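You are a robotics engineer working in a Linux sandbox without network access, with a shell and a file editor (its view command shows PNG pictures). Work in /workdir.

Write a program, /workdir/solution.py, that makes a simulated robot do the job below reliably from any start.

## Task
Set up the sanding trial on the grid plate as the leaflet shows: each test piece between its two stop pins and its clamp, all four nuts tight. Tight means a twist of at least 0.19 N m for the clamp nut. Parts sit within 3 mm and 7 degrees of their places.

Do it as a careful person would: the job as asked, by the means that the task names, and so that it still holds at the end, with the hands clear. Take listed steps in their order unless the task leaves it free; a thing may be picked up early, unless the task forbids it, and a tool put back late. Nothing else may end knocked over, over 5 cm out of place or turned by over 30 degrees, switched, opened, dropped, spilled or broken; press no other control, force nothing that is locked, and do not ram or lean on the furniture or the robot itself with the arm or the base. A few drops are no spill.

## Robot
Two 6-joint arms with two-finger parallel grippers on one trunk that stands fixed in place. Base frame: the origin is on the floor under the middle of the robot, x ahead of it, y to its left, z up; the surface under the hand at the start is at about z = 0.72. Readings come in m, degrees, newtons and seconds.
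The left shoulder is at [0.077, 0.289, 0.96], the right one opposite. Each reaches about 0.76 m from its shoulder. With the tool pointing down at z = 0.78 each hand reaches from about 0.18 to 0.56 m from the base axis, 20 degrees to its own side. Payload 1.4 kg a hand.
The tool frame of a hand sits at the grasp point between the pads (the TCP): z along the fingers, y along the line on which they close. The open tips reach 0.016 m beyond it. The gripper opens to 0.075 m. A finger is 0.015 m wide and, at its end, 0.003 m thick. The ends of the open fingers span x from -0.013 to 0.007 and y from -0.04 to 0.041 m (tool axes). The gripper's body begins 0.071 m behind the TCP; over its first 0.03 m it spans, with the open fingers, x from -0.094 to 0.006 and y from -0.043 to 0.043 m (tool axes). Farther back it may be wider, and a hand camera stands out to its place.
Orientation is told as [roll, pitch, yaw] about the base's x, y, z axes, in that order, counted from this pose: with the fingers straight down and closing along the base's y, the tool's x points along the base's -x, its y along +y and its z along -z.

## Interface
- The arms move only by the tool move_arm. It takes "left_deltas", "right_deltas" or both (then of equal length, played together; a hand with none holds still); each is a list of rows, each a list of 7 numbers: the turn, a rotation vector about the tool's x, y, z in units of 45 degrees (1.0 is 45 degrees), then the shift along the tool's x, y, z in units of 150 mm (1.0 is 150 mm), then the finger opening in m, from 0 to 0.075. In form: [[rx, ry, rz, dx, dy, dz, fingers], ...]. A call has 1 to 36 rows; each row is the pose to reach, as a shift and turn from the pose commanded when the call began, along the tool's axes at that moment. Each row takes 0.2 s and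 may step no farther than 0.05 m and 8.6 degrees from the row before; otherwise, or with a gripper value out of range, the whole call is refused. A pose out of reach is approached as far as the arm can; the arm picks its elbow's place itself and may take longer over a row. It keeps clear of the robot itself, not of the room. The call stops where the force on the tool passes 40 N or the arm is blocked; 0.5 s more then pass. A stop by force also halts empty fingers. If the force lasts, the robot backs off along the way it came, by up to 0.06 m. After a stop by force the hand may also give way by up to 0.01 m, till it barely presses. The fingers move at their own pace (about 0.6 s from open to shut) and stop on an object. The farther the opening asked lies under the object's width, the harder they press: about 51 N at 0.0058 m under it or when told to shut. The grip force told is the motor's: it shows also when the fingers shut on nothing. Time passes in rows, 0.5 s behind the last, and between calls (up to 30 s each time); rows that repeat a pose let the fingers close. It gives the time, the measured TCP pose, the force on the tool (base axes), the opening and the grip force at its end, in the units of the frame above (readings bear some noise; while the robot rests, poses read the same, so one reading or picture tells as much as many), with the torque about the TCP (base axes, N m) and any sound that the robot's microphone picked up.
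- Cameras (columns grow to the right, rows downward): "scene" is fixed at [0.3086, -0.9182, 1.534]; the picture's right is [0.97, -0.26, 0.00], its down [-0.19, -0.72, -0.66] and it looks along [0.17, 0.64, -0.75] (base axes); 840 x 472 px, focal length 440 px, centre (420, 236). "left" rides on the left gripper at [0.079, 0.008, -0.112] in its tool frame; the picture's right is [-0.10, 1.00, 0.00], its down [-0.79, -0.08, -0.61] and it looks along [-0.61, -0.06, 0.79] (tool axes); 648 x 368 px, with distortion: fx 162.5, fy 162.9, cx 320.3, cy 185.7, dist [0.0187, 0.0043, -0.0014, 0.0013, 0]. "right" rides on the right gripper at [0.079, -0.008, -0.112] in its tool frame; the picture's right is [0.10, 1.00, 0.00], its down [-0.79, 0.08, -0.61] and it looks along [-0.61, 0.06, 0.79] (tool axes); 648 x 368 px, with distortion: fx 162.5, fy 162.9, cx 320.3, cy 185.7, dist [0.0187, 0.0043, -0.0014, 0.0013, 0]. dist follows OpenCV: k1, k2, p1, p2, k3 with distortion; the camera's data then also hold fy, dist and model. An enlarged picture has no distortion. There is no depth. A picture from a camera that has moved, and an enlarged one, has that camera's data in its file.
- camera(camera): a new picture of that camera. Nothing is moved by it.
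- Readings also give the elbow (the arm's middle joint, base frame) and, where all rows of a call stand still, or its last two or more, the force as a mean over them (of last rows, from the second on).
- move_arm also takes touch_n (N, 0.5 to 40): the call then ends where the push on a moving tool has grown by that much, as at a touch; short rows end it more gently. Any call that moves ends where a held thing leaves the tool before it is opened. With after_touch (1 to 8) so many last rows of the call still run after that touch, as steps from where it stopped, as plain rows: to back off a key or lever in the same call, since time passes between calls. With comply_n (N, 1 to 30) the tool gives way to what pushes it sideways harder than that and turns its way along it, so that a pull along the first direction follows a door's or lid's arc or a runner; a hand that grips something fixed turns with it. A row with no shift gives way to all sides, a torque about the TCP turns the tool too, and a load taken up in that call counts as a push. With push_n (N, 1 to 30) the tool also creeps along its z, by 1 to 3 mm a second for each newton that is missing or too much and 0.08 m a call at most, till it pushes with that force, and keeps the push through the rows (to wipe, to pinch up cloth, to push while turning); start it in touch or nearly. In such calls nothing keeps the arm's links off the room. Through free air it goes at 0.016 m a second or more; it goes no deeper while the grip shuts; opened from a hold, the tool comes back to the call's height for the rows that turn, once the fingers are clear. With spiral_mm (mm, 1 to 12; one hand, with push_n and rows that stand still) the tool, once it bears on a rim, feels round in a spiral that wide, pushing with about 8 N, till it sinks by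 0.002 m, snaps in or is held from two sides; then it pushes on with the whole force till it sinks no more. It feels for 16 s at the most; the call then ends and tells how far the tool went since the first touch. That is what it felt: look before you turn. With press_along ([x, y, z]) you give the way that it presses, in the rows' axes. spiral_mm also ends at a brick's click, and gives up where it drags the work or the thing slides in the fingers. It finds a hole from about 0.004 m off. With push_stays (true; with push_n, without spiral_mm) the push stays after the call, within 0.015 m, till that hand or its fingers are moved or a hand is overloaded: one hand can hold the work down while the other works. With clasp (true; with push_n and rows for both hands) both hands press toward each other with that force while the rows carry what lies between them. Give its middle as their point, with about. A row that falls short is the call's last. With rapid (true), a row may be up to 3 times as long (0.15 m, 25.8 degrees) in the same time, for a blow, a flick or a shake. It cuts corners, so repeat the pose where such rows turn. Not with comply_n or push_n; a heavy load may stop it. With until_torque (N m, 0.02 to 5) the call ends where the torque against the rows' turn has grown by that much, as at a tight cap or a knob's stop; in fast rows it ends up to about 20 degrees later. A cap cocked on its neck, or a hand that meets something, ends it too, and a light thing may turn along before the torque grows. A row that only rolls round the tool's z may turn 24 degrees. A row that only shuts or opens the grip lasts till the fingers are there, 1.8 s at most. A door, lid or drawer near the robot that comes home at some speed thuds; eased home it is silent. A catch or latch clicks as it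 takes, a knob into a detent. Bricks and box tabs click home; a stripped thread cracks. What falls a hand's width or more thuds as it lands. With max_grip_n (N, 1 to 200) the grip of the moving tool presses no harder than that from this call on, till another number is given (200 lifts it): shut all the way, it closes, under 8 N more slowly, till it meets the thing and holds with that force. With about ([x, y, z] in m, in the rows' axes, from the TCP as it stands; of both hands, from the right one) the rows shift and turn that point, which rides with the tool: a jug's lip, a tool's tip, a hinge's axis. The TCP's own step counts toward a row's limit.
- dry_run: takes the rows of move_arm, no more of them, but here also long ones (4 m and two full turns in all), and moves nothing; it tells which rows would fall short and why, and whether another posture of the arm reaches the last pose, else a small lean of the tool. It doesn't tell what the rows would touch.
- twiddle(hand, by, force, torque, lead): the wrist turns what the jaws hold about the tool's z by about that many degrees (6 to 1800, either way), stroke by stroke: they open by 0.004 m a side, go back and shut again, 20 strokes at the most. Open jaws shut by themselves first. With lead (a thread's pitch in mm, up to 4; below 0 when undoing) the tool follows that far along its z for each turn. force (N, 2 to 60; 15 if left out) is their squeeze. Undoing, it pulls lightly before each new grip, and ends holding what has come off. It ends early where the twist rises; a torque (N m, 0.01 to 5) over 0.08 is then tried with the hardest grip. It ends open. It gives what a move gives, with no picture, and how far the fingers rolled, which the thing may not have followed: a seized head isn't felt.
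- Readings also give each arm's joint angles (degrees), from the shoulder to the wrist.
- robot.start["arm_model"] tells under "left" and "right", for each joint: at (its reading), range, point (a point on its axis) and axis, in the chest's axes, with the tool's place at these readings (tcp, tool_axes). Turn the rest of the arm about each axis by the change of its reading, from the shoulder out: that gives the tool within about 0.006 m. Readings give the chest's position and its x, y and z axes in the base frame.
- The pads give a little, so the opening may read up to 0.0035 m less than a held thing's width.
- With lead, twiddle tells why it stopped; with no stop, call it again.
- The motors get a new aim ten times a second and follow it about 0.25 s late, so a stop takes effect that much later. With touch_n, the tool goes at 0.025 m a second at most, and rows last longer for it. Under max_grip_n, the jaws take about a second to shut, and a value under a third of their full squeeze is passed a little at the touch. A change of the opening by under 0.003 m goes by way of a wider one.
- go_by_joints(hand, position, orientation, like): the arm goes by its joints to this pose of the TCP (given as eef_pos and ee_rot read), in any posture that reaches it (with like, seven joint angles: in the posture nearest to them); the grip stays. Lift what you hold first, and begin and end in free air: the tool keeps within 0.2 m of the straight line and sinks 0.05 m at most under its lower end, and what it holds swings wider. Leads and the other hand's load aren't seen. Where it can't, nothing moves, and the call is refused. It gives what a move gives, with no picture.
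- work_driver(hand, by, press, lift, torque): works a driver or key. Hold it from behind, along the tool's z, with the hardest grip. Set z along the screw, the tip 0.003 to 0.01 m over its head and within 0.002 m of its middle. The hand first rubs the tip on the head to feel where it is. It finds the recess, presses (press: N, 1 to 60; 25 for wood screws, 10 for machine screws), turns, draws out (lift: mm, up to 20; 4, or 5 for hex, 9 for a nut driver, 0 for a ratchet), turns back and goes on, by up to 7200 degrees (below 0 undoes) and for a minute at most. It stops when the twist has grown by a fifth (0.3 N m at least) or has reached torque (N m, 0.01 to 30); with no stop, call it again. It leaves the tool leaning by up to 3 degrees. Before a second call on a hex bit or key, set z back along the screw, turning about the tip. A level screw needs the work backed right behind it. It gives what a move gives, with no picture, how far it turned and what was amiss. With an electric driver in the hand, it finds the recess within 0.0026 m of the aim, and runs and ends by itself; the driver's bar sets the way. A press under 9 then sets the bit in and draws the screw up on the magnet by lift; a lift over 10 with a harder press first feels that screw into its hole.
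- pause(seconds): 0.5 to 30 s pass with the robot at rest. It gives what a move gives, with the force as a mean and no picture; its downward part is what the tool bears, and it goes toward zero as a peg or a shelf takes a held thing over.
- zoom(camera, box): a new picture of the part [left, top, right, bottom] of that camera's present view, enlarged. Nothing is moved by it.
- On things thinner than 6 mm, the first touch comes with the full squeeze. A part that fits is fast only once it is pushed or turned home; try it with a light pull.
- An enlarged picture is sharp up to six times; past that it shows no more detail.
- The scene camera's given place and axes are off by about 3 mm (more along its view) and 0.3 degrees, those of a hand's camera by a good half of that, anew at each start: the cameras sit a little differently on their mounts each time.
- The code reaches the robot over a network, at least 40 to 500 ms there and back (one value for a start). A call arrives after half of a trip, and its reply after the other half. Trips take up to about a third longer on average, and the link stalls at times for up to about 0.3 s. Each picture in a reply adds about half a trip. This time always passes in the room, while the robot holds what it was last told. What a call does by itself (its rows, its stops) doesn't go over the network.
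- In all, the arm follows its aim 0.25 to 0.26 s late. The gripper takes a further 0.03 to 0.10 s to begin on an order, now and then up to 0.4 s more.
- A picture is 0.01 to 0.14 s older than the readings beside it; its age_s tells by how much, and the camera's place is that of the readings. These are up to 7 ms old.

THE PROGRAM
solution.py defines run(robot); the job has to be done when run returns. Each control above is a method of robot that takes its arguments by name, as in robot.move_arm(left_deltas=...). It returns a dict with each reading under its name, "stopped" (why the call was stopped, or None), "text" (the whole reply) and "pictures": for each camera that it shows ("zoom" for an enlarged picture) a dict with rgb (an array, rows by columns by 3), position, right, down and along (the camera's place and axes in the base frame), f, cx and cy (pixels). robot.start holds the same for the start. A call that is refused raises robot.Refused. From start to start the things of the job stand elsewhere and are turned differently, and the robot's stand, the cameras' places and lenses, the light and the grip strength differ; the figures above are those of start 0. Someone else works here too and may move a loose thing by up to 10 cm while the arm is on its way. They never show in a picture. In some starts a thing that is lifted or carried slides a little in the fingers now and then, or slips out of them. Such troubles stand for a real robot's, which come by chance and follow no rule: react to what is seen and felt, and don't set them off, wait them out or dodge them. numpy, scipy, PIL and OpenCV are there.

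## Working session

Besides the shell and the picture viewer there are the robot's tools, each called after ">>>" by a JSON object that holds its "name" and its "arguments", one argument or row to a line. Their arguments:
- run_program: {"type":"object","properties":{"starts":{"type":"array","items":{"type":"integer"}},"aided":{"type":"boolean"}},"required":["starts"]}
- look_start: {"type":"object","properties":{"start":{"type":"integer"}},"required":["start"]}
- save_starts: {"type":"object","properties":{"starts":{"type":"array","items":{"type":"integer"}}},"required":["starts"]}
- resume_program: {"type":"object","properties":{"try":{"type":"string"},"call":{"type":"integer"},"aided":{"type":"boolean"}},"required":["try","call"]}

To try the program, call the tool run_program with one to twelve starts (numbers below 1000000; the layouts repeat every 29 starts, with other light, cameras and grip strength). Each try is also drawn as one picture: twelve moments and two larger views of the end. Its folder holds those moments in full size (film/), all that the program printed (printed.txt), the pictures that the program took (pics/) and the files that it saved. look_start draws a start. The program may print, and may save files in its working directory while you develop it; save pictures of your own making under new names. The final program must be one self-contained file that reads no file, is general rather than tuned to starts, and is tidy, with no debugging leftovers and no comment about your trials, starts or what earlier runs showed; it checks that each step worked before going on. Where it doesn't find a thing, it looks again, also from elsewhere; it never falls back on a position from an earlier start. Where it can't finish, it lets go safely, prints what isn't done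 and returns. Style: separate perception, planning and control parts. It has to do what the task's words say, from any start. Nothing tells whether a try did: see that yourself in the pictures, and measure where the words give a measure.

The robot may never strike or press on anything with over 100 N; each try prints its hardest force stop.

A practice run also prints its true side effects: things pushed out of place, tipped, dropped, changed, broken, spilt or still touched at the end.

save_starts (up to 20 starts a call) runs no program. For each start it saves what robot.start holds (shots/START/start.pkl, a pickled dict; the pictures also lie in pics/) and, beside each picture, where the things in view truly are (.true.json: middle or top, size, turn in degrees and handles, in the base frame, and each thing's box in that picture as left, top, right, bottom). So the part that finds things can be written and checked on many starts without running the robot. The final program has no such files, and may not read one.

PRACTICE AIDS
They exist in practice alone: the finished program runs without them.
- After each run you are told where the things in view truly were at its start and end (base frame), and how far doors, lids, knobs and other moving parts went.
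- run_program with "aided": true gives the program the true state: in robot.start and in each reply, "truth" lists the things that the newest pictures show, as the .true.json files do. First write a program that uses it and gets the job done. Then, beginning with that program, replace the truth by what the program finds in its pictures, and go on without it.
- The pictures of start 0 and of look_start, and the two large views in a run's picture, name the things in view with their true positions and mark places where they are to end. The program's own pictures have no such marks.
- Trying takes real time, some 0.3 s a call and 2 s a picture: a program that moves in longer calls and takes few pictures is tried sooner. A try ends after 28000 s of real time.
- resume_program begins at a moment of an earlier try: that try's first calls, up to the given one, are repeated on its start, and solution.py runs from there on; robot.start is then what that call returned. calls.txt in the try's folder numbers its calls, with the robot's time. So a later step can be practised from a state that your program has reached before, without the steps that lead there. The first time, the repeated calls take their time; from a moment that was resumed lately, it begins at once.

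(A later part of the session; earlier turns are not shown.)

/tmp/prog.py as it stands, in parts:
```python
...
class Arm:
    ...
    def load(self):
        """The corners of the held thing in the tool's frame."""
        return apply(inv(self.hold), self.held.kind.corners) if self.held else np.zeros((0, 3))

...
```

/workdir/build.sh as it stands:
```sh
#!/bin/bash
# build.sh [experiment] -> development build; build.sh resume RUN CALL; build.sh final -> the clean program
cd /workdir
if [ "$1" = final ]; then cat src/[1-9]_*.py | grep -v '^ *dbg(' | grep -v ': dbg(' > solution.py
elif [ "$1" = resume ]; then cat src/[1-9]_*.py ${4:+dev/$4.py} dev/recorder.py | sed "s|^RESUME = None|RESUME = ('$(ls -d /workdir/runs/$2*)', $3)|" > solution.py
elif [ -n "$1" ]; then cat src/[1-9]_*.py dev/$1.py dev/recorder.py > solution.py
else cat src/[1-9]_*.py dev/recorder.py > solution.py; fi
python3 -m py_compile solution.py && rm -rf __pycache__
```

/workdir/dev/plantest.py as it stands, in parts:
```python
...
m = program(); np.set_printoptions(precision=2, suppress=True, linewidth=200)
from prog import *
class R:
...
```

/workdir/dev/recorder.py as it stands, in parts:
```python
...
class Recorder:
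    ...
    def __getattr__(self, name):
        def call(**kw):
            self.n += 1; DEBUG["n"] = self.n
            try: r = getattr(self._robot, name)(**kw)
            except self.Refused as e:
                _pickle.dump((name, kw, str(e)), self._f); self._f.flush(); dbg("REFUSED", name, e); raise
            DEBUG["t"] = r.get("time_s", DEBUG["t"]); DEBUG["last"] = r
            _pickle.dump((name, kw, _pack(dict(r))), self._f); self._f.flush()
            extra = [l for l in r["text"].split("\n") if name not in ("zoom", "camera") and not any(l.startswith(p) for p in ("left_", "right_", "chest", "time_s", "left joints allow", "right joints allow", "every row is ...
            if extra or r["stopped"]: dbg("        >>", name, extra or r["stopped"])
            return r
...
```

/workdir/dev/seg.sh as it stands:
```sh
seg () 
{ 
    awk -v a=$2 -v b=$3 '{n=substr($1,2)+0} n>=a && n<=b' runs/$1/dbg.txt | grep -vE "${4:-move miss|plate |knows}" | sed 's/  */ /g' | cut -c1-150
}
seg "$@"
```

```bash
cd /workdir; sed -i 's|^from prog import \*$|from prog import *\nm.DEBUG["out"] = open("/dev/null", "w")|' dev/plantest.py; ./build.sh; python3 dev/plantest.py 13 22 25 | cut -c1-170
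```

```text
13 plate [ 316. -158.  736.    0.    0.    0.]
    lacquered test piece D left [  20.  280.  -16.   -0.   -0. -120.] cost 3.5 tilts [0, 0] yaws -20 -30 width 68 75
    clamp A right [ -64.42 -252.34  -16.      0.      0.    -60.  ] cost 7.4 tilts [-30, -30] yaws -16 -60 width 36 50
    nut A [('right', -10, 155)]    nut B [('right', -10, 170)]    nut C [('right', -10, 170)]    nut D [('right', -10, 180)]
22 plate [ 334. -248.  736.    0.    0.    0.]
    clamp D right [ -68.85 -260.    -16.      0.      0.      0.  ] cost 4.5 tilts [0, 0] yaws 3 -90 width 49 63
    nut A [('right', 0, 195)]    nut B [('right', 0, 215)]    nut C [('right', 0, 205)]    nut D [('right', 0, 220)]
25 plate [ 316. -254.  736.    0.    0.    0.]
    clamp A right [-128.85 -240.    -16.      0.      0.      0.  ] cost 6.0 tilts [-20, -20] yaws -105 -90 width 49 63
    nut A [('right', -10, 170)]    nut B [('right', -10, 170)]    nut C [('right', -10, 180)]    nut D [('right', -10, 170)]
```

>>> {"name": "run_program", "arguments": {
  "starts": [56]
}}

```text
start 56: the program ran to its end; ended at 2243 s after 1220 calls; force stops 2, the hardest at 40 N; side effects: none; picture: runs/045_start56/film.png
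truly, at the start (base frame, m): beech test piece middle [0.385, 0.006, 0.734], turned 77.0 degrees; stop pin middle [0.678, -0.5, 0.743], turned -93.0 degrees; stop pin middle [0.676, -0.54, 0.743], turned -93.0 degrees; side clamp middle [0.304, -0.47, 0.725], turned -88.0 degrees; primed test piece middle [0.332, 0.117, 0.734], turned -71.0 degrees; stop pin middle [0.674, -0.579, 0.743], turned -93.0 degrees; stop pin middle [0.672, -0.619, 0.743], turned -93.0 degrees; side clamp middle [0.333, -0.582, 0.725], turned -107.0 degrees; brass test piece middle [0.69, 0.003, 0.734], turned 106.0 degrees; stop pin middle [0.718, -0.502, 0.743], turned -93.0 degrees; stop pin middle [0.716, -0.542, 0.743], turned -93.0 degrees; side clamp middle [0.455, -0.52, 0.725], turned -94.0 degrees; lacquered test piece middle [0.442, 0.141, 0.734], turned -99.0 degrees; stop pin middle [0.714, -0.582, 0.743], turned -93.0 degrees; stop pin middle [0.712, -0.622, 0.743], turned -93.0 degrees; side clamp middle [0.424, -0.585, 0.725], turned -90.0 degrees
truly, at the end (base frame, m): beech test piece middle [0.49, -0.105, 0.75], turned 90.0 degrees; stop pin middle [0.562, -0.122, 0.738], turned -60.0 degrees; side clamp middle [0.398, -0.106, 0.741], turned -91.0 degrees; primed test piece middle [0.474, -0.202, 0.75], turned -90.0 degrees; stop pin middle [0.466, -0.282, 0.738], turned -76.0 degrees; side clamp middle [0.397, -0.202, 0.741], turned -91.0 degrees; brass test piece middle [0.441, -0.298, 0.75], turned 90.0 degrees; stop pin middle [0.53, -0.218, 0.738], turned -75.0 degrees; stop pin middle [0.466, -0.314, 0.738], turned -74.0 degrees; side clamp middle [0.398, -0.299, 0.741], turned -91.0 degrees; lacquered test piece middle [0.458, -0.394, 0.75], turned -90.0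 degrees; stop pin middle [0.498, -0.378, 0.738], turned -90.0 degrees; stop pin middle [0.498, -0.411, 0.738], turned -73.0 degrees; side clamp middle [0.397, -0.394, 0.741], turned -91.0 degrees; clamp nut middle [0.388, -0.106, 0.754], turned 71.0 degrees; clamp nut middle [0.388, -0.202, 0.754], turned 57.0 degrees
The nut at A is tightened to 0.42 N m
The nut at B is tightened to 0.43 N m
The nut at C is tightened to 0.42 N m
The nut at D is tightened to 0.38 N m
```

```bash
cd /workdir; grep -n "!!\|>>\|drawn\|pin rack\|leg .*\(tilts \[[45]\)" runs/045_start56/dbg.txt | cut -c1-200 | head -70
```

```text
53:#38 76s    knows pin rack [ 675.02 -566.98  718.8     1.6    -0.    176.3 ] 0.87
84:#56 116s    knows pin rack [ 674.22 -567.11  716.74    1.8     0.    176.3 ] 0.87
102:#69 165s         >> move_arm ["right hand out of reach, approached as far as the arm can: row 15 (row 15: the arm would meet the robot's body; short by 0.009 m and 3.0 degrees)"]
104:#71 169s         >> move_arm ["right hand out of reach, approached as far as the arm can: row 10 (row 10: the arm would meet the robot's body; short by 0.009 m and 3.0 degrees)"]
145:#96 275s    knows pin rack [ 731.47 -556.98  724.24    1.4     0.7   177.8 ] 0.9
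158:#96 275s       leg right final cost 2.5 tilts [45, 45] yaws -18 15 width 13 27
174:#110 296s       drawn [ 173.94 -315.3    28.89   20.9   130.9    -9.4 ] [-3.8  1.9 -0.4]
186:#115 303s    knows pin rack [ 645.4  -560.05  716.02    1.8     0.1   165.5 ] 0.66
206:#115 303s    knows pin rack [ 699.65 -548.13  724.2     1.2     0.7   167.  ] 0.66
260:#143 340s    knows pin rack [ 651.96 -562.68  717.07    1.8     0.1   165.3 ] 0.91
279:#143 340s    knows pin rack [ 706.47 -549.8   725.12    1.3     0.8   166.8 ] 0.91
290:#143 340s       leg right final cost 1.8 tilts [40, 40] yaws -29 15 width 13 27
328:#169 376s    knows pin rack [ 651.89 -562.91  717.51    1.8     0.1   165.2 ] 0.91
346:#169 376s    knows pin rack [ 706.47 -549.8   725.12    1.3     0.8   166.8 ] 0.91
364:#178 389s         >> move_arm ['stops so far: 1, the hardest at 40 N', 'stopped in row 3 (right hand): the force on the tool passed its limit at 40 N (the readings are from after the stop); the co
365:#178 389s !! the right arm was stopped in row 3 (right hand): the force on the tool passed its limit at 40 N (the readings are from after the stop); the commanded pose is now the measured one
367:#179 392s         >> move_arm ['stops so far: 2, the hardest at 40 N', 'stopped in row 6 (right hand): the force on the tool passed its limit at 40 N (the readings are from after the stop); the co
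368:#180 393s         >> move_arm ['stops so far: 2, the hardest at 40 N']
370:#180 393s !! the right arm was stopped in row 6 (right hand): the force on the tool passed its limit at 40 N (the readings are from after the stop); the commanded pose is now the measured one
380:#180 393s    knows pin rack [ 651.89 -562.91  717.51    1.8     0.1   165.2 ] 0.91
398:#180 393s    knows pin rack [ 706.47 -549.8   725.12    1.3     0.8   166.8 ] 0.91
408:#180 393s       leg right final cost 2.4 tilts [40, 40] yaws -14 15 width 13 27
409:#183 397s         >> move_arm ['stops so far: 2, the hardest at 40 N']
413:#185 397s !! the stop pin does not lie as it seemed to
415:#186 400s         >> move_arm ['stops so far: 2, the hardest at 40 N']
418:#188 404s         >> move_arm ['stops so far: 2, the hardest at 40 N']
421:#190 410s         >> move_arm ['stops so far: 2, the hardest at 40 N']
425:#192 423s         >> move_arm ['stops so far: 2, the hardest at 40 N']
437:#193 423s    knows pin rack [ 650.19 -561.34  717.23    1.7     0.    165.3 ] 0.89
456:#193 423s    knows pin rack [ 704.72 -548.12  724.82    1.2     0.7   166.9 ] 0.89
467:#193 423s       leg right final cost 2.3 tilts [40, 40] yaws -44 15 width 13 27
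468:#196 430s         >> move_arm ['stops so far: 2, the hardest at 40 N']
472:#199 433s         >> move_arm ['stops so far: 2, the hardest at 40 N']
475:#201 436s         >> move_arm ['stops so far: 2, the hardest at 40 N']
478:#202 437s         >> move_arm ['stops so far: 2, the hardest at 40 N']
481:#203 438s         >> move_arm ['stops so far: 2, the hardest at 40 N']
484:#204 440s         >> move_arm ['stops so far: 2, the hardest at 40 N']
488:#206 442s         >> move_arm ['stops so far: 2, the hardest at 40 N']
491:#208 445s         >> move_arm ['stops so far: 2, the hardest at 40 N']
494:#209 449s         >> move_arm ['stops so far: 2, the hardest at 40 N']
498:#212 453s         >> move_arm ['stops so far: 2, the hardest at 40 N']
502:#214 455s         >> move_arm ['stops so far: 2, the hardest at 40 N']
506:#216 458s         >> move_arm ['stops so far: 2, the hardest at 40 N']
509:#217 460s         >> move_arm ['stops so far: 2, the hardest at 40 N']
512:#218 461s         >> move_arm ['stops so far: 2, the hardest at 40 N']
513:#219 463s         >> move_arm ['stops so far: 2, the hardest at 40 N']
514:#220 465s         >> move_arm ['stops so far: 2, the hardest at 40 N']
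527:#222 465s    knows pin rack [ 650.04 -561.64  717.57    1.7     0.    165.3 ] 0.89
545:#222 465s    knows pin rack [ 704.72 -548.12  724.82    1.2     0.7   166.9 ] 0.89
555:#222 465s       leg right final cost 2.6 tilts [45, 45] yaws -14 15 width 13 27
556:#225 470s         >> move_arm ['stops so far: 2, the hardest at 40 N']
560:#228 474s         >> move_arm ['stops so far: 2, the hardest at 40 N']
563:#230 476s         >> move_arm ['stops so far: 2, the hardest at 40 N']
566:#231 478s         >> move_arm ['stops so far: 2, the hardest at 40 N']
569:#232 479s         >> move_arm ['stops so far: 2, the hardest at 40 N']
573:#234 481s         >> move_arm ['stops so far: 2, the hardest at 40 N']
576:#236 485s         >> move_arm ['stops so far: 2, the hardest at 40 N']
579:#237 488s         >> move_arm ['stops so far: 2, the hardest at 40 N']
583:#240 491s         >> move_arm ['stops so far: 2, the hardest at 40 N']
587:#242 493s         >> move_arm ['stops so far: 2, the hardest at 40 N']
591:#244 495s         >> move_arm ['stops so far: 2, the hardest at 40 N']
595:#246 497s         >> move_arm ['stops so far: 2, the hardest at 40 N']
599:#248 500s         >> move_arm ['stops so far: 2, the hardest at 40 N']
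602:#249 502s         >> move_arm ['stops so far: 2, the hardest at 40 N']
605:#250 503s         >> move_arm ['stops so far: 2, the hardest at 40 N']
606:#251 504s         >> move_arm ['stops so far: 2, the hardest at 40 N']
607:#252 507s         >> move_arm ['stops so far: 2, the hardest at 40 N']
620:#254 507s    knows pin rack [ 649.76 -562.25  718.17    1.7     0.    165.3 ] 0.89
637:#254 507s    knows pin rack [ 704.72 -548.12  724.82    1.2     0.7   166.9 ] 0.89
646:#254 507s       leg right final cost 2.0 tilts [40, 40] yaws -29 0 width 13 27
```

View /workdir/runs/045_start56/film.png

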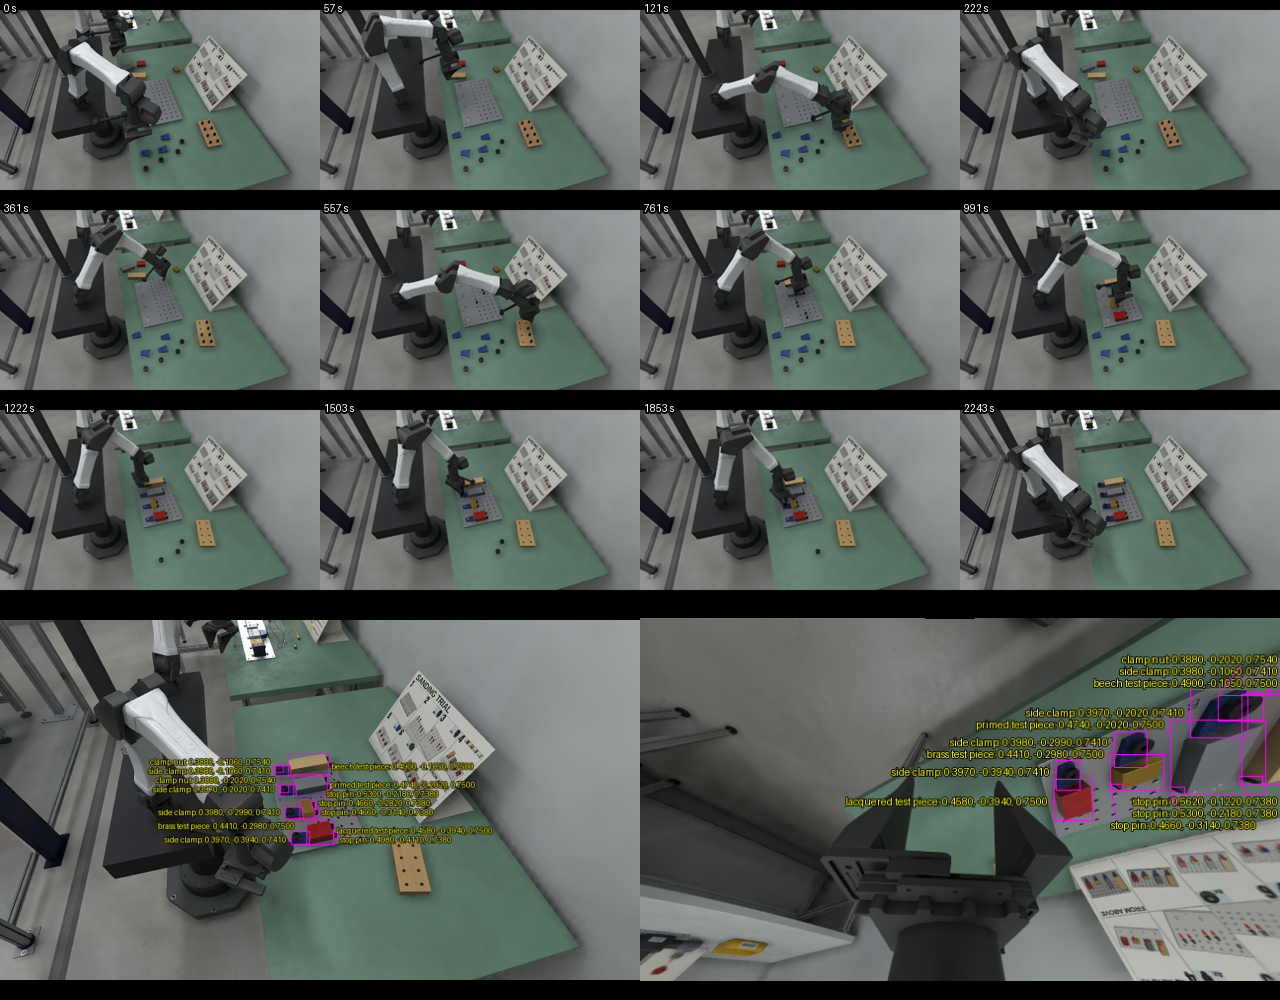

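```bash
cd /workdir; sed -i 's|"every row is in"))\]|"every row is in", "stops so far"))]|' dev/recorder.py; bash dev/seg.sh 045_start56 96 200 "knows|stops so far: 2, the hardest at 40 N'\]" | cut -c1-190 | head -130
```

```text
#96 275s plate [0. 0. 0. 0. 0. 0.] sd [0.56 0.81 0.71] 0.0 0
#96 275s search stop pin [ 404. -142. -10.] 90 0.77 [312. 55. 34.] 85 0.72
#96 275s leg right final cost 2.5 tilts [45, 45] yaws -18 15 width 13 27
#99 282s move miss [ 1.27 0.28 -1.12 0.08 -0.04 0.19] way 262 [ 2.1 -0.2 0.7]
#100 282s plate [0. 0. 0. 0. 0. 0.] sd [0.63 0.85 0.87] 0.0 0
#101 282s spot [ 2.8 -1.06 0.11 -0.02 0. -0. ] 0.92 z 5.3
#102 285s move miss [-2.13 1.17 -5.23 0.2 0.34 0.19] way 49 [ 1.6 -1.3 0.3]
#103 285s spot [ 0.32 -0.17 -0.77 0.02 -0. 0. ] 0.99 z 4.5
#104 288s move miss [ 1.38 -1.62 3.03 -0.35 -0.02 -0.17] way 15 [-5.5 2.3 0.8]
#104 288s settle [-1.33 1.88 -2.92 0.34 0.01 0.18] [-5.5 2.3 0.8]
#105 289s move miss [-0.25 -0.47 2.23 -0.04 -0.12 -0.02] way 4 [-3. 1.6 -0.9]
#105 289s settle [-0.01 -0.02 -2.17 0.03 0.12 -0.03] [-3. 1.6 -0.9]
#106 290s move miss [ 1.63 0.59 -0.37 -0.13 -0.19 0.04] way 2 [-15.6 6.9 1.6]
#106 290s settle [-1.11 0.6 0.46 0.13 0.19 0.07] [-15.6 6.9 1.6]
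#107 290s spot [ 0.44 0.13 -0.78 0.02 -0.01 -0. ] 0.96 z 3.7
#108 292s closed 0.0113 [ 1. -0.4 -0.2]
#109 292s hold [-0.34 -0.13 0.2 0.15 0.44 -0.22] 1.0
#110 296s move miss [ 6.8 -4.09 9.93 -0.98 -2.28 -0.02] way 41 [-3.8 1.9 -0.4]
#110 296s drawn [ 173.94 -315.3 28.89 20.9 130.9 -9.4 ] [-3.8 1.9 -0.4]
#113 301s move miss [ 0.44 -0.1 0.11 0.09 0.09 0.06] way 26 [ 0.9 0.2 -1. ]
#114 303s move miss [-2.29 1.95 -3.77 -0.07 0.28 -0.03] way 28 [-17.1 6.4 0.3]
#115 303s plate [0. 0. 0. 0. 0. 0.] sd [0.63 0.84 0.81] 0.0 0
#115 303s leg right final cost 1.4 tilts [35, 35] yaws -14 15 width 13 27
#118 306s move miss [ 0.51 -0.63 2.99 -0.02 -0.14 -0.2 ] way 63 [ 4. -1.1 0.2]
#119 306s plate [0. 0. 0. 0. 0. 0.] sd [0.6 0.83 0.75] 0.0 0
#120 306s spot [ 0.51 -0.26 -0.54 -0. -0. 0. ] 0.95 z 5.0
#121 309s move miss [-0.92 -0.7 -0.32 -0.02 -0.28 -0. ] way 24 [-6. 1.1 0.4]
#122 309s spot [-1.03 1.13 -0.34 0.02 -0. 0. ] 0.89 z 4.6
#123 312s move miss [ 0.06 -0.01 -1.57 0.1 0.4 0.11] way 19 [-0.7 -0.7 1.2]
#123 312s settle [-0.05 -0.05 1.5 -0.12 -0.4 -0.1 ] [-0.7 -0.7 1.2]
#124 313s move miss [ 1.56 0.09 2.74 0.01 -0.29 0.18] way 2 [17.6 -7.7 -2.8]
#124 313s settle [-1.63 -0.1 -2.62 -0.03 0.3 -0.16] [17.6 -7.7 -2.8]
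#125 314s move miss [-0.19 -0.05 1.14 0.08 -0. -0.21] way 3 [ 5.1 -2.2 -1.1]
#125 314s settle [ 0.15 -0.08 -1.11 -0.06 -0. 0.18] [ 5.1 -2.2 -1.1]
#126 314s spot [ 0.67 -0.85 0.75 0.01 -0. 0. ] 0.82 z 5.4
#127 316s closed 0.0114 [ 0.8 -0.5 -0.8]
#128 316s hold [ 2.83 -0.47 1.63 0.11 -0.49 0.16] 0.55
#129 320s move miss [ 2.48 -0.17 2.17 -0.17 -0.36 0.05] way 46 [ 2.6 -1.5 -1.6]
#129 320s lifted 0.0114 [ 2.6 -1.5 -1.6]
#130 324s move miss [-0.7 -0.16 -1.91 0.13 0.1 -0.1 ] way 427 [-1.1 -1.6 -0.7]
#131 324s plate [-0.14 -0.52 0.14 -0.1 0.03 -0.03] sd [0.17 0.12 0.19] 1.0 11
#132 324s hold [-0.59 0. -3.94 0.5 -0.45 -0.39] 0.81
#133 328s move miss [-0.44 -0.88 -1.22 -0.29 0.2 -0.01] way 32 [-1.5 0.3 2.6]
#134 328s plate [ 0.16 -0.18 -0.76 -0.03 0.02 0.03] sd [0.16 0.1 0.16] 0.84 12
#134 328s line up 7 [ 0.73 0.77 -6.57 0.24 -0.18 0.04] [-1.5 0.3 2.6]
#135 330s move miss [-0.19 -0.13 0.57 -0.15 0.1 -0.08] way 4 [-0.6 0.7 0.3]
#136 330s plate [ 0.16 -0.16 0.2 -0. -0.03 -0.03] sd [0.14 0.09 0.14] 0.76 13
#136 330s line up 3 [ 0.33 0.27 -3.38 0.15 -0.13 0.07] [-0.6 0.7 0.3]
#137 333s move miss [-0.63 -0.29 0.6 -0.03 0.08 -0.06] way 14 [-0.9 0.1 0.8]
#137 333s sink 4 [-2.11 -1.05 4.6 -0.18 0.21 -0.14] [-0.9 0.1 0.8]
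#138 335s move miss [-0.15 0.21 4.54 0.12 -0.18 0.03] way 8 [0.5 0.1 3.2]
#138 335s sink -3 [-2.11 -0.91 1.48 -0.06 0.03 -0.14] [0.5 0.1 3.2]
#141 340s move miss [ 1.25 -0.71 1.61 0.13 -0.25 -0.03] way 36 [-0.6 -0.9 -2.4]
#142 340s plate [ 0.1 -0.07 0.26 -0.02 -0.04 0.01] sd [0.16 0.11 0.18] 0.94 11
#143 340s measured stop pin [ 0.37 -0.21 0.24 0.03 0. 0. ] 0.93
#143 340s STEP stop pin A
#143 340s leg right final cost 1.8 tilts [40, 40] yaws -29 15 width 13 27
#146 346s move miss [ 0.2 0.24 -3.89 -0.08 0.25 0.11] way 460 [-15.8 5.6 1.3]
#147 346s plate [0. 0. 0. 0. 0. 0.] sd [0.6 0.81 0.75] 0.0 0
#148 346s spot [ 0.85 -0.64 -0.97 -0.01 0. -0. ] 0.93 z 4.5
#149 349s move miss [ 0.05 0.37 2.91 -0.11 0.36 0.07] way 32 [ 0.2 -0.4 0.6]
#150 349s spot [ 0.42 0.06 0.27 0.02 -0.02 -0. ] 0.97 z 4.8
#151 352s move miss [ 0.28 0.26 0.94 0.06 -0.31 -0.06] way 22 [12.6 -4.1 -2. ]
#151 352s settle [-0.31 -0.26 -0.85 -0.05 0.3 0.05] [12.6 -4.1 -2. ]
#152 352s spot [ 0.76 0.92 2.62 -0.01 -0.02 0. ] 0.9 z 7.4
#153 354s closed 0.0113 [-2.4 0.6 0.1]
#154 354s hold [-0.15 -0.19 -0.01 -0.12 -0.07 0.14] 1.0
#155 357s move miss [ 1.08 -1.09 3.69 -0.09 -0.28 -0.06] way 47 [ 1.8 -0.2 -1.8]
#155 357s lifted 0.0113 [ 1.8 -0.2 -1.8]
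#156 361s move miss [-1.48 0.88 1.98 0.44 0.03 0.21] way 430 [ 3.2 0.7 -0.5]
#157 361s plate [ 0.23 -0.25 0.52 -0.03 -0.06 -0.04] sd [0.14 0.1 0.14] 0.98 13
#158 361s hold [ 0. 0.04 0.25 -0.31 0.38 0.21] 0.66
#159 365s move miss [ 0.28 0.13 -1. -0.17 -0.15 -0.35] way 32 [ 0.1 -0.2 1.3]
#160 365s plate [ 0.05 -0.46 0. -0.06 0. -0.09] sd [0.1 0.07 0.11] 0.86 17
#160 365s line up 7 [-0.34 -0.45 -6.01 0.14 0.17 0.24] [ 0.1 -0.2 1.3]
#161 366s move miss [-0.1 0.04 -1.21 -0.19 0.03 -0.03] way 4 [-0.4 0.7 0.6]
#162 366s plate [ 0. 0.01 -0.11 -0.01 0.01 0.03] sd [0.09 0.07 0.1 ] 0.86 17
#162 366s line up 3 [ 0.16 -0.09 -1.89 0.17 -0.03 0.03] [-0.4 0.7 0.6]
#163 370s move miss [ 0.59 -0.27 0.35 0.11 -0.19 -0.08] way 13 [0.4 0.5 2.1]
#163 370s sink 4 [-0.99 -0.16 4.31 -0.07 -0.16 -0.07] [0.4 0.5 2.1]
#164 371s move miss [ 0.12 0.56 3.02 0.02 -0.1 0.07] way 7 [-1.2 -0.4 3.2]
#164 371s sink -3 [-0.66 -0.02 -0.04 -0.04 -0.26 -0.06] [-1.2 -0.4 3.2]
#167 376s move miss [ 1.87 -0.34 1.06 -0.16 -0. 0.01] way 39 [ 0. 0.1 -1.2]
#168 376s plate [ 0.11 0.39 0.81 -0. -0.09 0.04] sd [0.13 0.09 0.13] 0.9 13
#169 376s measured stop pin [ 0.19 -0.25 0.04 0.02 -0. 0. ] 0.96
#169 376s STEP stop pin B
#169 376s leg right final cost 2.0 tilts [35, 35] yaws -29 15 width 13 27
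#172 383s move miss [-0.49 -0.16 -1.87 0.02 -0.1 0.15] way 459 [-4.7 3.2 0.4]
#173 383s plate [0. 0. 0. 0. 0. 0.] sd [0.62 0.79 0.75] 0.0 0
#174 383s spot [ 6.97 -2.78 0.11 -0.03 0.01 -0. ] 0.95 z 4.6
#175 386s move miss [ 0.25 -0.04 -1.53 0.08 -0.01 0.19] way 20 [-15.4 6.4 1.7]
#176 386s spot [ 6.09 -2.71 3.54 -0.01 -0.01 0. ] 1.0 z 8.1
#177 388s move miss [-4.02 1.6 -7.06 0.34 0.78 -0.3 ] way 14 [-4.6 1.4 -0.2]
#177 388s settle [ 5.39 -2.29 6.84 -0.31 -0.79 0.27] [-4.6 1.4 -0.2]
#178 389s >> move_arm ['stops so far: 1, the hardest at 40 N', 'stopped in row 3 (right hand): the force on the tool passed its limit at 40 N (the rea
#178 389s !! the right arm was stopped in row 3 (right hand): the force on the tool passed its limit at 40 N (the readings are from after the stop); t
#178 389s STEP stop pin B
#179 392s >> move_arm ['stops so far: 2, the hardest at 40 N', 'stopped in row 6 (right hand): the force on the tool passed its limit at 40 N (the rea
#180 393s move miss [-9.51 5.04 -6.52 1.01 2.18 -0.01] way 23 [-33.4 16.2 -4. ]
#180 393s !! the right arm was stopped in row 6 (right hand): the force on the tool passed its limit at 40 N (the readings are from after the stop); t
#180 393s STEP stop pin B
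#180 393s leg right final cost 2.4 tilts [40, 40] yaws -14 15 width 13 27
#183 397s move miss [-0.78 -3.14 -4.16 0.02 0.08 -0.37] way 47 [10.6 -5. 0.8]
#184 397s plate [0. 0. 0. 0. 0. 0.] sd [0.6 0.8 0.78] 0.0 0
#185 397s spot [-0. -0. 0. 0. 0. 0.] 0.0 z 8.1
#185 397s !! the stop pin does not lie as it seemed to
#185 397s STEP stop pin B
#186 400s move miss [ -5.35 4.17 -18.31 1.06 1.73 0.16] way 26 [-12.4 5.6 -1.6]
#187 400s plate [0. 0. 0. 0. 0. 0.] sd [0.61 0.81 0.78] 0.0 0
#188 404s move miss [ 0.27 -1.43 8.97 -0.34 -0.67 -0.23] way 111 [ 6.5 -3.8 1.1]
#189 404s plate [ 0.94 -0.61 0.68 0.07 -0.3 -0.01] sd [0.17 0.24 0.29] 0.85 41
#190 410s move miss [ 2.65 -0.85 -5.74 0.04 -0.07 0.29] way 10 [ 1.7 -1.4 0.7]
#191 410s plate [0. 0. 0. 0. 0. 0.] sd [0.63 0.74 0.54] 0.0 0
#191 410s search stop pin [ 363. -158. -2.] 0 0.43 [ 310. -160. 29.] 55 0.77
#192 423s move miss [ 0.25 0.35 5.02 -0.3 -0.05 -0.41] way 173 [ 3.7 -0.8 -0.2]
#193 423s plate [0. 0. 0. 0. 0. 0.] sd [0.52 0.79 0.68] 0.0 0
#193 423s search stop pin [ 415. -157. -10.] 90 0.77 [ 371. -152. 9.] 67 0.77
#193 423s leg right final cost 2.3 tilts [40, 40] yaws -44 15 width 13 27
#196 430s move miss [ 1.84 -2.98 -0.25 0.08 -0.66 0.2 ] way 180 [ 9.9 -2.9 -0.2]
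#197 430s plate [0. 0. 0. 0. 0. 0.] sd [0.63 0.81 0.75] 0.0 0
#198 430s spot [-0.28 0.06 0.02 -0.01 0.01 0. ] 0.95 z 5.2
#199 433s move miss [-1.95 2.92 -1.54 0.12 0.46 0.2 ] way 35 [-2.1 0.3 1.3]
#200 433s spot [-0.56 0.75 -0.67 -0. -0. 0. ] 0.94 z 4.5
```

```bash
cd /workdir; bash dev/seg.sh 045_start56 50 96 "knows [^sp]|knows pri|move miss" | cut -c1-160 | head -70; python3 dev/show.py 045_start56 173 174 176 >/dev/null
```

```text
#50 104s plate [ 0.27 0.25 -0.07 0.02 -0.03 0.01] sd [0.28 0.19 0.33] 0.67 43
#52 107s plate [ 0.04 -0.26 -0.04 -0.06 -0.01 0.03] sd [0.51 0.26 0.57] 0.58 21
#54 112s plate [ 0.33 -0.49 0.47 -0. -0.08 -0.13] sd [0.22 0.22 0.19] 0.99 44
#56 116s plate [-0.48 -0.06 0.02 -0. 0.13 -0.01] sd [0.44 0.32 0.47] 0.9 0
#56 116s knows pin rack [ 674.22 -567.11 716.74 1.8 0. 176.3 ] 0.87
#58 121s plate [0. 0. 0. 0. 0. 0.] sd [0.7 0.86 0.87] 0.0 0
#60 125s plate [ 0.41 -0.18 0.28 -0.01 -0.02 0.06] sd [0.17 0.3 0.28] 0.64 26
#62 131s plate [0. 0. 0. 0. 0. 0.] sd [0.74 0.9 0.65] 0.0 0
#62 131s search stop pin [-34. 224. -10.] 90 0.7 [-40. 215. 3.] 64 0.71
#64 140s plate [ 0.57 1.32 1.39 0.26 -0.28 -0.1 ] sd [0.24 0.15 0.37] 0.95 22
#66 145s plate [ 0.71 -0.79 0.08 -0.06 -0.05 -0.1 ] sd [0.25 0.22 0.39] 0.98 6
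#68 150s plate [-0.04 -0.03 0.2 0. 0.03 -0.14] sd [0.25 0.21 0.34] 0.75 21
#68 150s search stop pin [-214. 220. -10.] 90 0.54 [-259. 278. 9.] 67 0.64
#69 165s >> move_arm ["right hand out of reach, approached as far as the arm can: row 15 (row 15: the arm would meet the robot's body; short by 0.009 
#70 165s plate [ 0.41 0.4 0.21 0.06 -0.13 -0.05] sd [0.41 0.26 0.51] 1.0 8
#71 169s >> move_arm ["right hand out of reach, approached as far as the arm can: row 10 (row 10: the arm would meet the robot's body; short by 0.009 
#72 169s plate [0. 0. 0. 0. 0. 0.] sd [0.68 0.73 0.54] 0.0 0
#74 175s plate [-0.09 0.41 -0.15 0.06 -0.04 -0.01] sd [0.45 0.33 0.48] 0.94 22
#74 175s search stop pin [-241. 392. -2.] 0 0.7 [-239. 394. -5.] 60 0.75
#77 194s plate [0. 0. 0. 0. 0. 0.] sd [1.67 1.69 1.12] 0.0 0
#79 198s plate [ 1.19 -0.37 0.26 0.2 0.13 0.03] sd [0.7 0.36 0.6 ] 0.75 36
#81 204s plate [ 0.15 2.33 0.57 0.64 -0.03 -0.14] sd [0.65 0.76 0.62] 0.65 21
#81 204s search stop pin [-252. 560. -2.] 0 0.62 [-256. 545. 15.] 20 0.61
#81 204s search stop pin [-222. -338. -2.] 0 0.68 [-221. 5. -4.] 38 0.68
#84 224s plate [-0.05 -0.4 0.05 -0.06 -0.03 0. ] sd [0.39 0.23 0.45] 0.94 9
#86 228s plate [-0.17 0.47 -0.22 0.13 0.04 0.07] sd [0.5 0.33 0.46] 0.9 14
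#88 234s plate [0. 0. 0. 0. 0. 0.] sd [0.6 0.67 0.48] 0.0 0
#88 234s search stop pin [-231. -423. -10.] 90 0.44 [-247. -410. 27.] 64 0.45
#88 234s search stop pin [ 194. -242. -10.] 90 0.4 [ 190. -250. 31.] 49 0.77
#90 251s plate [0. 0. 0. 0. 0. 0.] sd [0.6 0.83 0.8 ] 0.0 0
#92 255s plate [ 0.45 -0.67 -0.09 -0.01 -0.12 0.04] sd [0.13 0.24 0.28] 0.74 38
#94 262s plate [-0.06 -0.5 0.19 -0.04 -0.01 -0.04] sd [0.62 0.73 0.58] 0.0 0
#94 262s search stop pin [ 383. -138. -2.] 0 0.62 [315. -79. 28.] 50 0.83
#96 275s plate [0. 0. 0. 0. 0. 0.] sd [0.56 0.81 0.71] 0.0 0
#96 275s search stop pin [ 404. -142. -10.] 90 0.77 [312. 55. 34.] 85 0.72
#96 275s knows pin rack [ 731.47 -556.98 724.24 1.4 0.7 177.8 ] 0.9
#96 275s knows stop pin [ 745.07 -615.77 737.09 1.3 0.6 177.7 ] 0.88
#96 275s knows stop pin [ 746.42 -575.76 736.84 1.3 0.6 177.7 ] 0.83
#96 275s knows stop pin [ 752.24 -537.78 736.27 1.4 0.7 177.7 ] 0.88
#96 275s knows stop pin [ 749.71 -495.1 735.97 1.4 0.7 177.7 ] 0.88
#96 275s knows stop pin [ 705.82 -616.79 737.71 1.3 0.6 177.7 ] 0.88
#96 275s knows stop pin [ 706.63 -574.16 737.4 1.3 0.6 177.7 ] 0.77
#96 275s knows stop pin [ 708.63 -533.74 736.88 1.4 0.7 177.7 ] 0.77
#96 275s knows stop pin [ 710.13 -493.8 736.57 1.4 0.7 177.7 ] 0.78
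#96 275s leg right final cost 2.5 tilts [45, 45] yaws -18 15 width 13 27
```

View /workdir/pics/show.png

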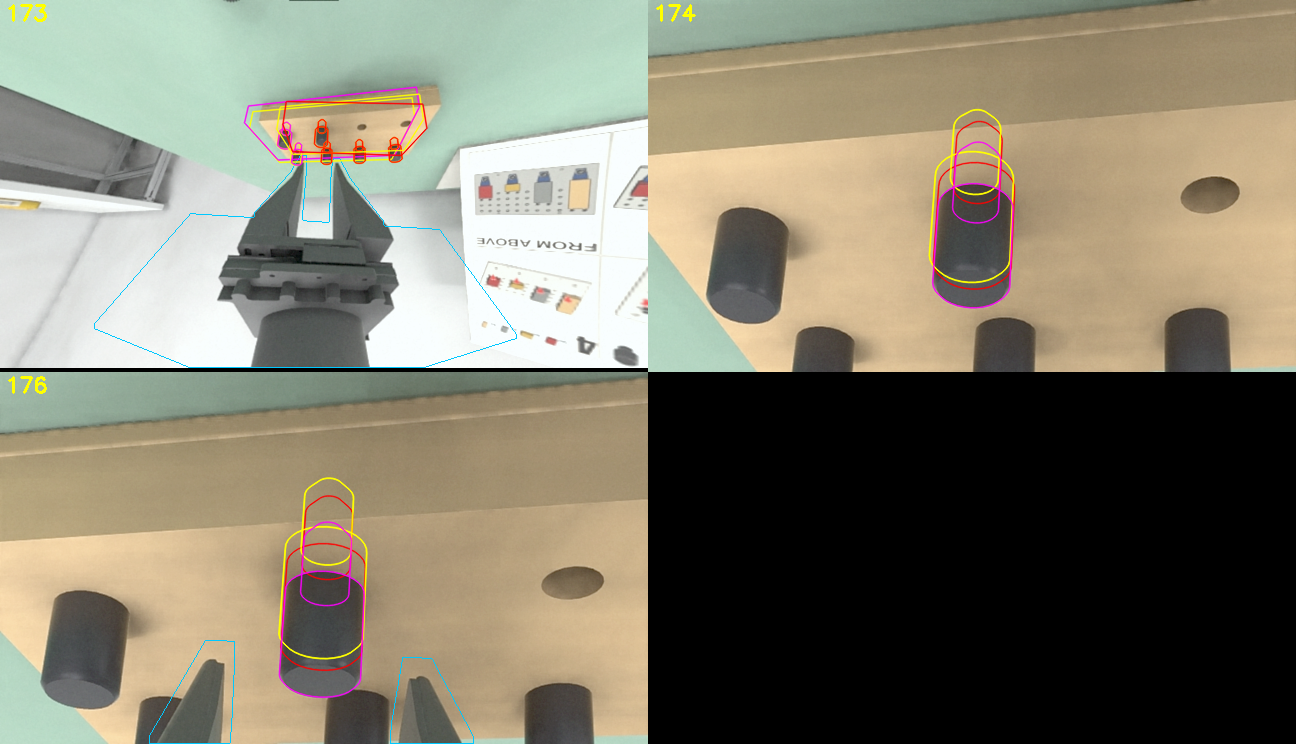

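```bash
cd /workdir; cat > dev/joints.py <<'EOF'
"""joints.py RUN from to [side]: joint readings"""
import sys, pickle, glob, numpy as np
np.set_printoptions(precision=1, suppress=True, linewidth=200)
f = open(sorted(glob.glob("/workdir/runs/" + sys.argv[1] + "*"))[0] + "/calls.pkl", "rb"); a, b = int(sys.argv[2]), int(sys.argv[3]); side = (sys.argv[4:] or ["right"])[0]
pickle.load(f)
for n in range(1, b + 1):
    name, kw, r = pickle.load(f)
    if n >= a and isinstance(r, dict) and name == "move_arm":
        print(n, len(kw.get(side + "_deltas", [])), np.array(r[side + "_eef_pos"]) * 1e3, r[side + "_ee_rot"], r[side + "_joint angles"], r[side + "_force"], r[side + "_wrist_torque"])
EOF
python3 dev/joints.py 045_start56 99 190
```

```text
99 10 [ 662.  -587.1  842.4] [-0.3, -48.3, -17.5] [-26.8, 69.1, 0.0, 38.9, 24.1, 83.4, -6.2] [2.1, -0.2, 0.7] [0.0, 0.06, -0.02]
102 5 [ 661.6 -587.8  788.3] [-0.3, -47.9, -17.5] [-26.8, 73.2, 0.0, 42.8, 16.3, 83.4, -6.3] [1.6, -1.3, 0.3] [0.03, 0.02, -0.01]
104 4 [ 665.6 -590.7  776.8] [-0.9, -48.4, -17.4] [-26.7, 75.9, 0.0, 40.4, 15.5, 83.9, -6.2] [-5.5, 2.3, 0.8] [-0.02, 0.01, -0.01]
105 2 [ 664.1 -589.3  776. ] [-0.4, -48.4, -17.6] [-26.8, 75.2, 0.0, 42.0, 14.7, 83.5, -6.1] [-3.0, 1.6, -0.9] [-0.07, 0.0, 0.03]
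106 2 [ 665.8 -588.6  773.4] [-0.5, -48.5, -17.5] [-26.7, 75.9, 0.0, 41.2, 14.7, 83.6, -6.1] [-15.6, 6.9, 1.6] [0.06, -0.14, 0.06]
108 2 [ 665.7 -589.7  773.5] [-0.3, -48.6, -17.6] [-26.8, 75.9, 0.0, 41.1, 14.7, 83.5, -6.1] [1.0, -0.4, -0.2] [0.06, 0.05, -0.04]
110 15 [ 635.2 -576.   780.5] [-0.7, -51.0, -17.3] [-27.0, 63.0, 0.0, 67.6, -1.2, 83.2, -6.1] [-3.8, 1.9, -0.4] [-0.12, -0.15, -0.02]
111 2 [ 635.7 -575.3  780.3] [-0.8, -51.2, -17.3] [-26.9, 62.9, 0.0, 67.8, -1.6, 83.3, -6.1] [0.0, 0.7, -1.1] [-0.04, -0.09, 0.0]
112 2 [ 635.7 -575.4  780.4] [-0.8, -51.2, -17.3] [-26.9, 62.9, 0.0, 67.8, -1.6, 83.3, -6.1] [0.3, 0.0, 0.3] [-0.02, 0.01, -0.01]
113 6 [ 636.2 -575.1  806.9] [-0.7, -51.1, -17.3] [-26.8, 60.0, 0.0, 67.1, 2.1, 83.3, -6.0] [0.9, 0.2, -1.0] [-0.06, -0.01, 0.0]
114 3 [ 654.8 -559.6  816.6] [0.3, -43.0, -23.4] [-23.7, 69.3, 0.0, 41.4, 26.2, 89.5, -0.2] [-17.1, 6.4, 0.3] [-0.07, -0.15, 0.05]
118 4 [ 655.1 -497.2  813.7] [0.3, -38.3, -13.9] [-19.0, 67.1, 0.0, 44.3, 30.5, 86.6, -4.0] [4.0, -1.1, 0.2] [0.0, 0.01, -0.03]
121 3 [ 661.3 -497.9  790.9] [0.3, -38.4, -13.7] [-18.9, 71.0, 0.0, 41.8, 29.0, 86.5, -4.1] [-6.0, 1.1, 0.4] [0.0, 0.0, -0.02]
123 5 [ 661.4 -496.2  770.6] [0.3, -37.7, -13.6] [-18.7, 73.5, 0.0, 41.2, 27.8, 86.6, -4.0] [-0.7, -0.7, 1.2] [0.02, 0.01, 0.02]
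124 2 [ 662.9 -496.1  774.9] [0.4, -38.4, -13.6] [-18.7, 72.7, 0.0, 42.0, 27.1, 86.5, -4.0] [17.6, -7.7, -2.8] [-0.03, 0.17, -0.03]
125 2 [ 661.1 -496.4  773.3] [0.4, -38.1, -14.0] [-18.7, 72.6, 0.0, 42.5, 26.9, 86.7, -3.7] [5.1, -2.2, -1.1] [0.0, 0.05, 0.02]
127 2 [ 661.  -496.8  777.4] [0.5, -38.0, -14.1] [-18.8, 72.5, 0.0, 41.7, 28.0, 86.6, -3.7] [0.8, -0.5, -0.8] [0.02, 0.05, -0.01]
129 12 [ 663.1 -496.7  825.3] [0.4, -38.4, -14.0] [-18.7, 69.8, 0.0, 36.2, 35.7, 86.7, -3.7] [2.6, -1.5, -1.6] [-0.06, -0.03, 0.01]
130 15 [553.6 -83.9 820.9] [2.8, -37.3, 13.7] [24.0, 43.7, 0.0, 86.6, 12.5, 93.5, 8.2] [-1.1, -1.6, -0.7] [0.01, -0.04, 0.03]
133 7 [555.5 -86.9 787.7] [3.0, -36.6, 13.4] [23.6, 47.7, 0.0, 87.4, 8.4, 93.1, 8.2] [-1.5, 0.3, 2.6] [-0.06, 0.1, -0.04]
135 2 [555.9 -86.3 784.8] [3.1, -36.7, 13.3] [23.6, 48.1, 0.0, 87.4, 7.8, 93.1, 8.2] [-0.6, 0.7, 0.3] [-0.1, -0.01, 0.0]
137 9 [555.  -85.9 771. ] [3.1, -36.6, 13.3] [23.7, 49.7, 0.0, 88.0, 5.7, 93.1, 8.3] [-0.9, 0.1, 0.8] [-0.02, 0.04, 0.02]
138 5 [554.7 -85.3 767.9] [3.2, -36.8, 13.3] [23.7, 50.1, 0.0, 88.2, 5.0, 93.1, 8.3] [0.5, 0.1, 3.2] [-0.07, 0.08, 0.0]
139 2 [554.9 -85.8 768.6] [3.2, -36.7, 13.3] [23.7, 50.0, 0.0, 88.2, 5.1, 93.0, 8.3] [-1.8, -1.2, 0.5] [-0.02, -0.08, 0.0]
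140 2 [554.7 -85.3 768.6] [3.1, -36.7, 13.4] [23.7, 50.0, 0.0, 88.2, 5.1, 93.1, 8.3] [-0.4, 0.0, -0.1] [-0.03, -0.04, 0.06]
141 7 [556.4 -87.3 806.2] [3.2, -37.0, 13.2] [23.5, 45.6, 0.0, 86.6, 10.8, 93.0, 8.2] [-0.6, -0.9, -2.4] [0.04, -0.01, -0.04]
146 16 [ 650.4 -536.7  823.6] [1.0, -42.9, -29.3] [-21.1, 64.0, 0.0, 50.3, 23.0, 94.6, 6.0] [-15.8, 5.6, 1.3] [-0.07, -0.1, -0.06]
149 4 [ 648.7 -536.2  794.2] [0.9, -42.8, -29.3] [-21.0, 65.8, 0.0, 53.5, 18.1, 94.8, 6.1] [0.2, -0.4, 0.6] [0.03, 0.03, 0.05]
151 5 [ 649.4 -536.4  773.6] [1.6, -43.3, -29.9] [-21.1, 67.5, 0.0, 55.2, 14.1, 94.4, 6.4] [12.6, -4.1, -2.0] [0.05, 0.13, 0.07]
153 2 [ 647.7 -536.7  771.5] [1.7, -43.0, -29.9] [-21.3, 67.6, 0.0, 55.5, 14.1, 94.2, 6.4] [-2.4, 0.6, 0.1] [-0.07, 0.07, -0.02]
155 12 [ 648.7 -537.1  822.1] [1.8, -43.3, -30.0] [-21.3, 63.1, 0.0, 52.7, 21.1, 94.2, 6.4] [1.8, -0.2, -1.8] [-0.01, -0.05, -0.02]
156 15 [ 551.3 -116.8  819.4] [2.9, -43.2, 13.8] [20.6, 38.3, 0.0, 99.9, -1.4, 91.8, 5.0] [3.2, 0.7, -0.5] [-0.05, 0.01, 0.0]
159 7 [ 551.4 -117.8  786.4] [1.5, -43.6, 14.1] [20.9, 42.6, 0.0, 101.7, -7.8, 93.1, 4.9] [0.1, -0.2, 1.3] [-0.01, 0.08, 0.01]
161 2 [ 551.8 -120.3  782.1] [1.5, -43.4, 14.1] [20.6, 43.1, 0.0, 101.8, -8.3, 93.0, 4.8] [-0.4, 0.7, 0.6] [0.01, 0.02, -0.05]
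163 8 [ 552.2 -120.   769.4] [1.6, -43.6, 14.0] [20.6, 45.0, 0.0, 102.0, -10.6, 93.0, 4.8] [0.4, 0.5, 2.1] [-0.02, 0.03, -0.01]
164 5 [ 552.2 -119.1  765. ] [1.6, -43.7, 14.1] [20.7, 45.7, 0.0, 102.1, -11.4, 93.0, 4.8] [-1.2, -0.4, 3.2] [-0.04, 0.13, 0.03]
165 2 [ 552.5 -119.5  765.4] [1.6, -43.6, 14.0] [20.6, 45.6, 0.0, 102.0, -11.1, 93.0, 4.8] [-0.9, -0.9, 1.2] [-0.02, -0.02, -0.04]
166 2 [ 552.4 -119.3  765.4] [1.6, -43.6, 14.0] [20.7, 45.6, 0.0, 102.0, -11.1, 93.0, 4.8] [-2.2, -1.1, 0.7] [-0.01, -0.02, 0.03]
167 7 [ 554.6 -120.5  805.9] [1.4, -43.6, 14.1] [20.5, 40.3, 0.0, 100.5, -4.3, 93.0, 4.7] [0.0, 0.1, -1.2] [0.07, -0.01, 0.0]
172 17 [ 632.7 -573.3  809.3] [0.9, -38.2, -29.2] [-25.3, 70.6, 0.0, 38.1, 33.0, 91.4, 3.0] [-4.7, 3.2, 0.4] [-0.02, -0.06, -0.01]
175 3 [ 641.2 -574.1  789.8] [0.9, -38.1, -29.0] [-25.0, 76.9, 0.0, 30.1, 35.0, 91.6, 3.1] [-15.4, 6.4, 1.7] [0.02, -0.21, 0.0]
177 4 [ 642.  -574.   769.2] [0.7, -37.3, -29.3] [-24.9, 81.2, 0.0, 25.6, 36.0, 92.0, 3.4] [-4.6, 1.4, -0.2] [0.03, -0.04, 0.05]
178 3 [ 643.5 -576.1  772.7] [0.9, -37.9, -29.3] [-25.1, 81.0, 0.0, 25.5, 35.7, 91.6, 3.3] [12.7, -5.0, -2.8] [0.07, 0.19, 0.02]
179 6 [ 627.1 -567.3  782.1] [0.4, -33.4, -29.0] [-25.0, 79.4, 0.0, 24.7, 42.5, 91.8, 3.3] [11.1, -5.3, -1.8] [0.07, 0.12, -0.01]
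180 4 [ 616.4 -561.5  798.1] [0.2, -31.0, -28.9] [-24.9, 76.5, 0.0, 26.2, 46.4, 91.8, 3.4] [-33.4, 16.2, -4.0] [-0.03, -0.04, 0.03]
183 5 [ 643.  -583.4  826.6] [-0.7, -43.1, -13.6] [-27.5, 69.3, 0.0, 39.1, 29.2, 81.2, -10.2] [10.6, -5.0, 0.8] [0.06, 0.11, -0.06]
186 3 [ 646.8 -574.4  832.2] [0.8, -41.2, -25.1] [-25.3, 71.4, 0.0, 32.9, 34.5, 89.1, -0.2] [-12.4, 5.6, -1.6] [-0.05, -0.08, 0.08]
188 12 [ 545.4 -532.1  852.6] [-3.7, -21.9, 35.7] [-27.0, 60.1, 0.0, 42.9, 63.2, 72.5, -59.9] [6.5, -3.8, 1.1] [-0.02, 0.09, -0.03]
190 21 [ 549.  -528.7  837.6] [3.7, -20.6, -86.2] [-24.0, 61.9, 0.0, 42.7, 62.1, 106.3, 59.7] [1.7, -1.4, 0.7] [0.03, 0.0, 0.06]
```

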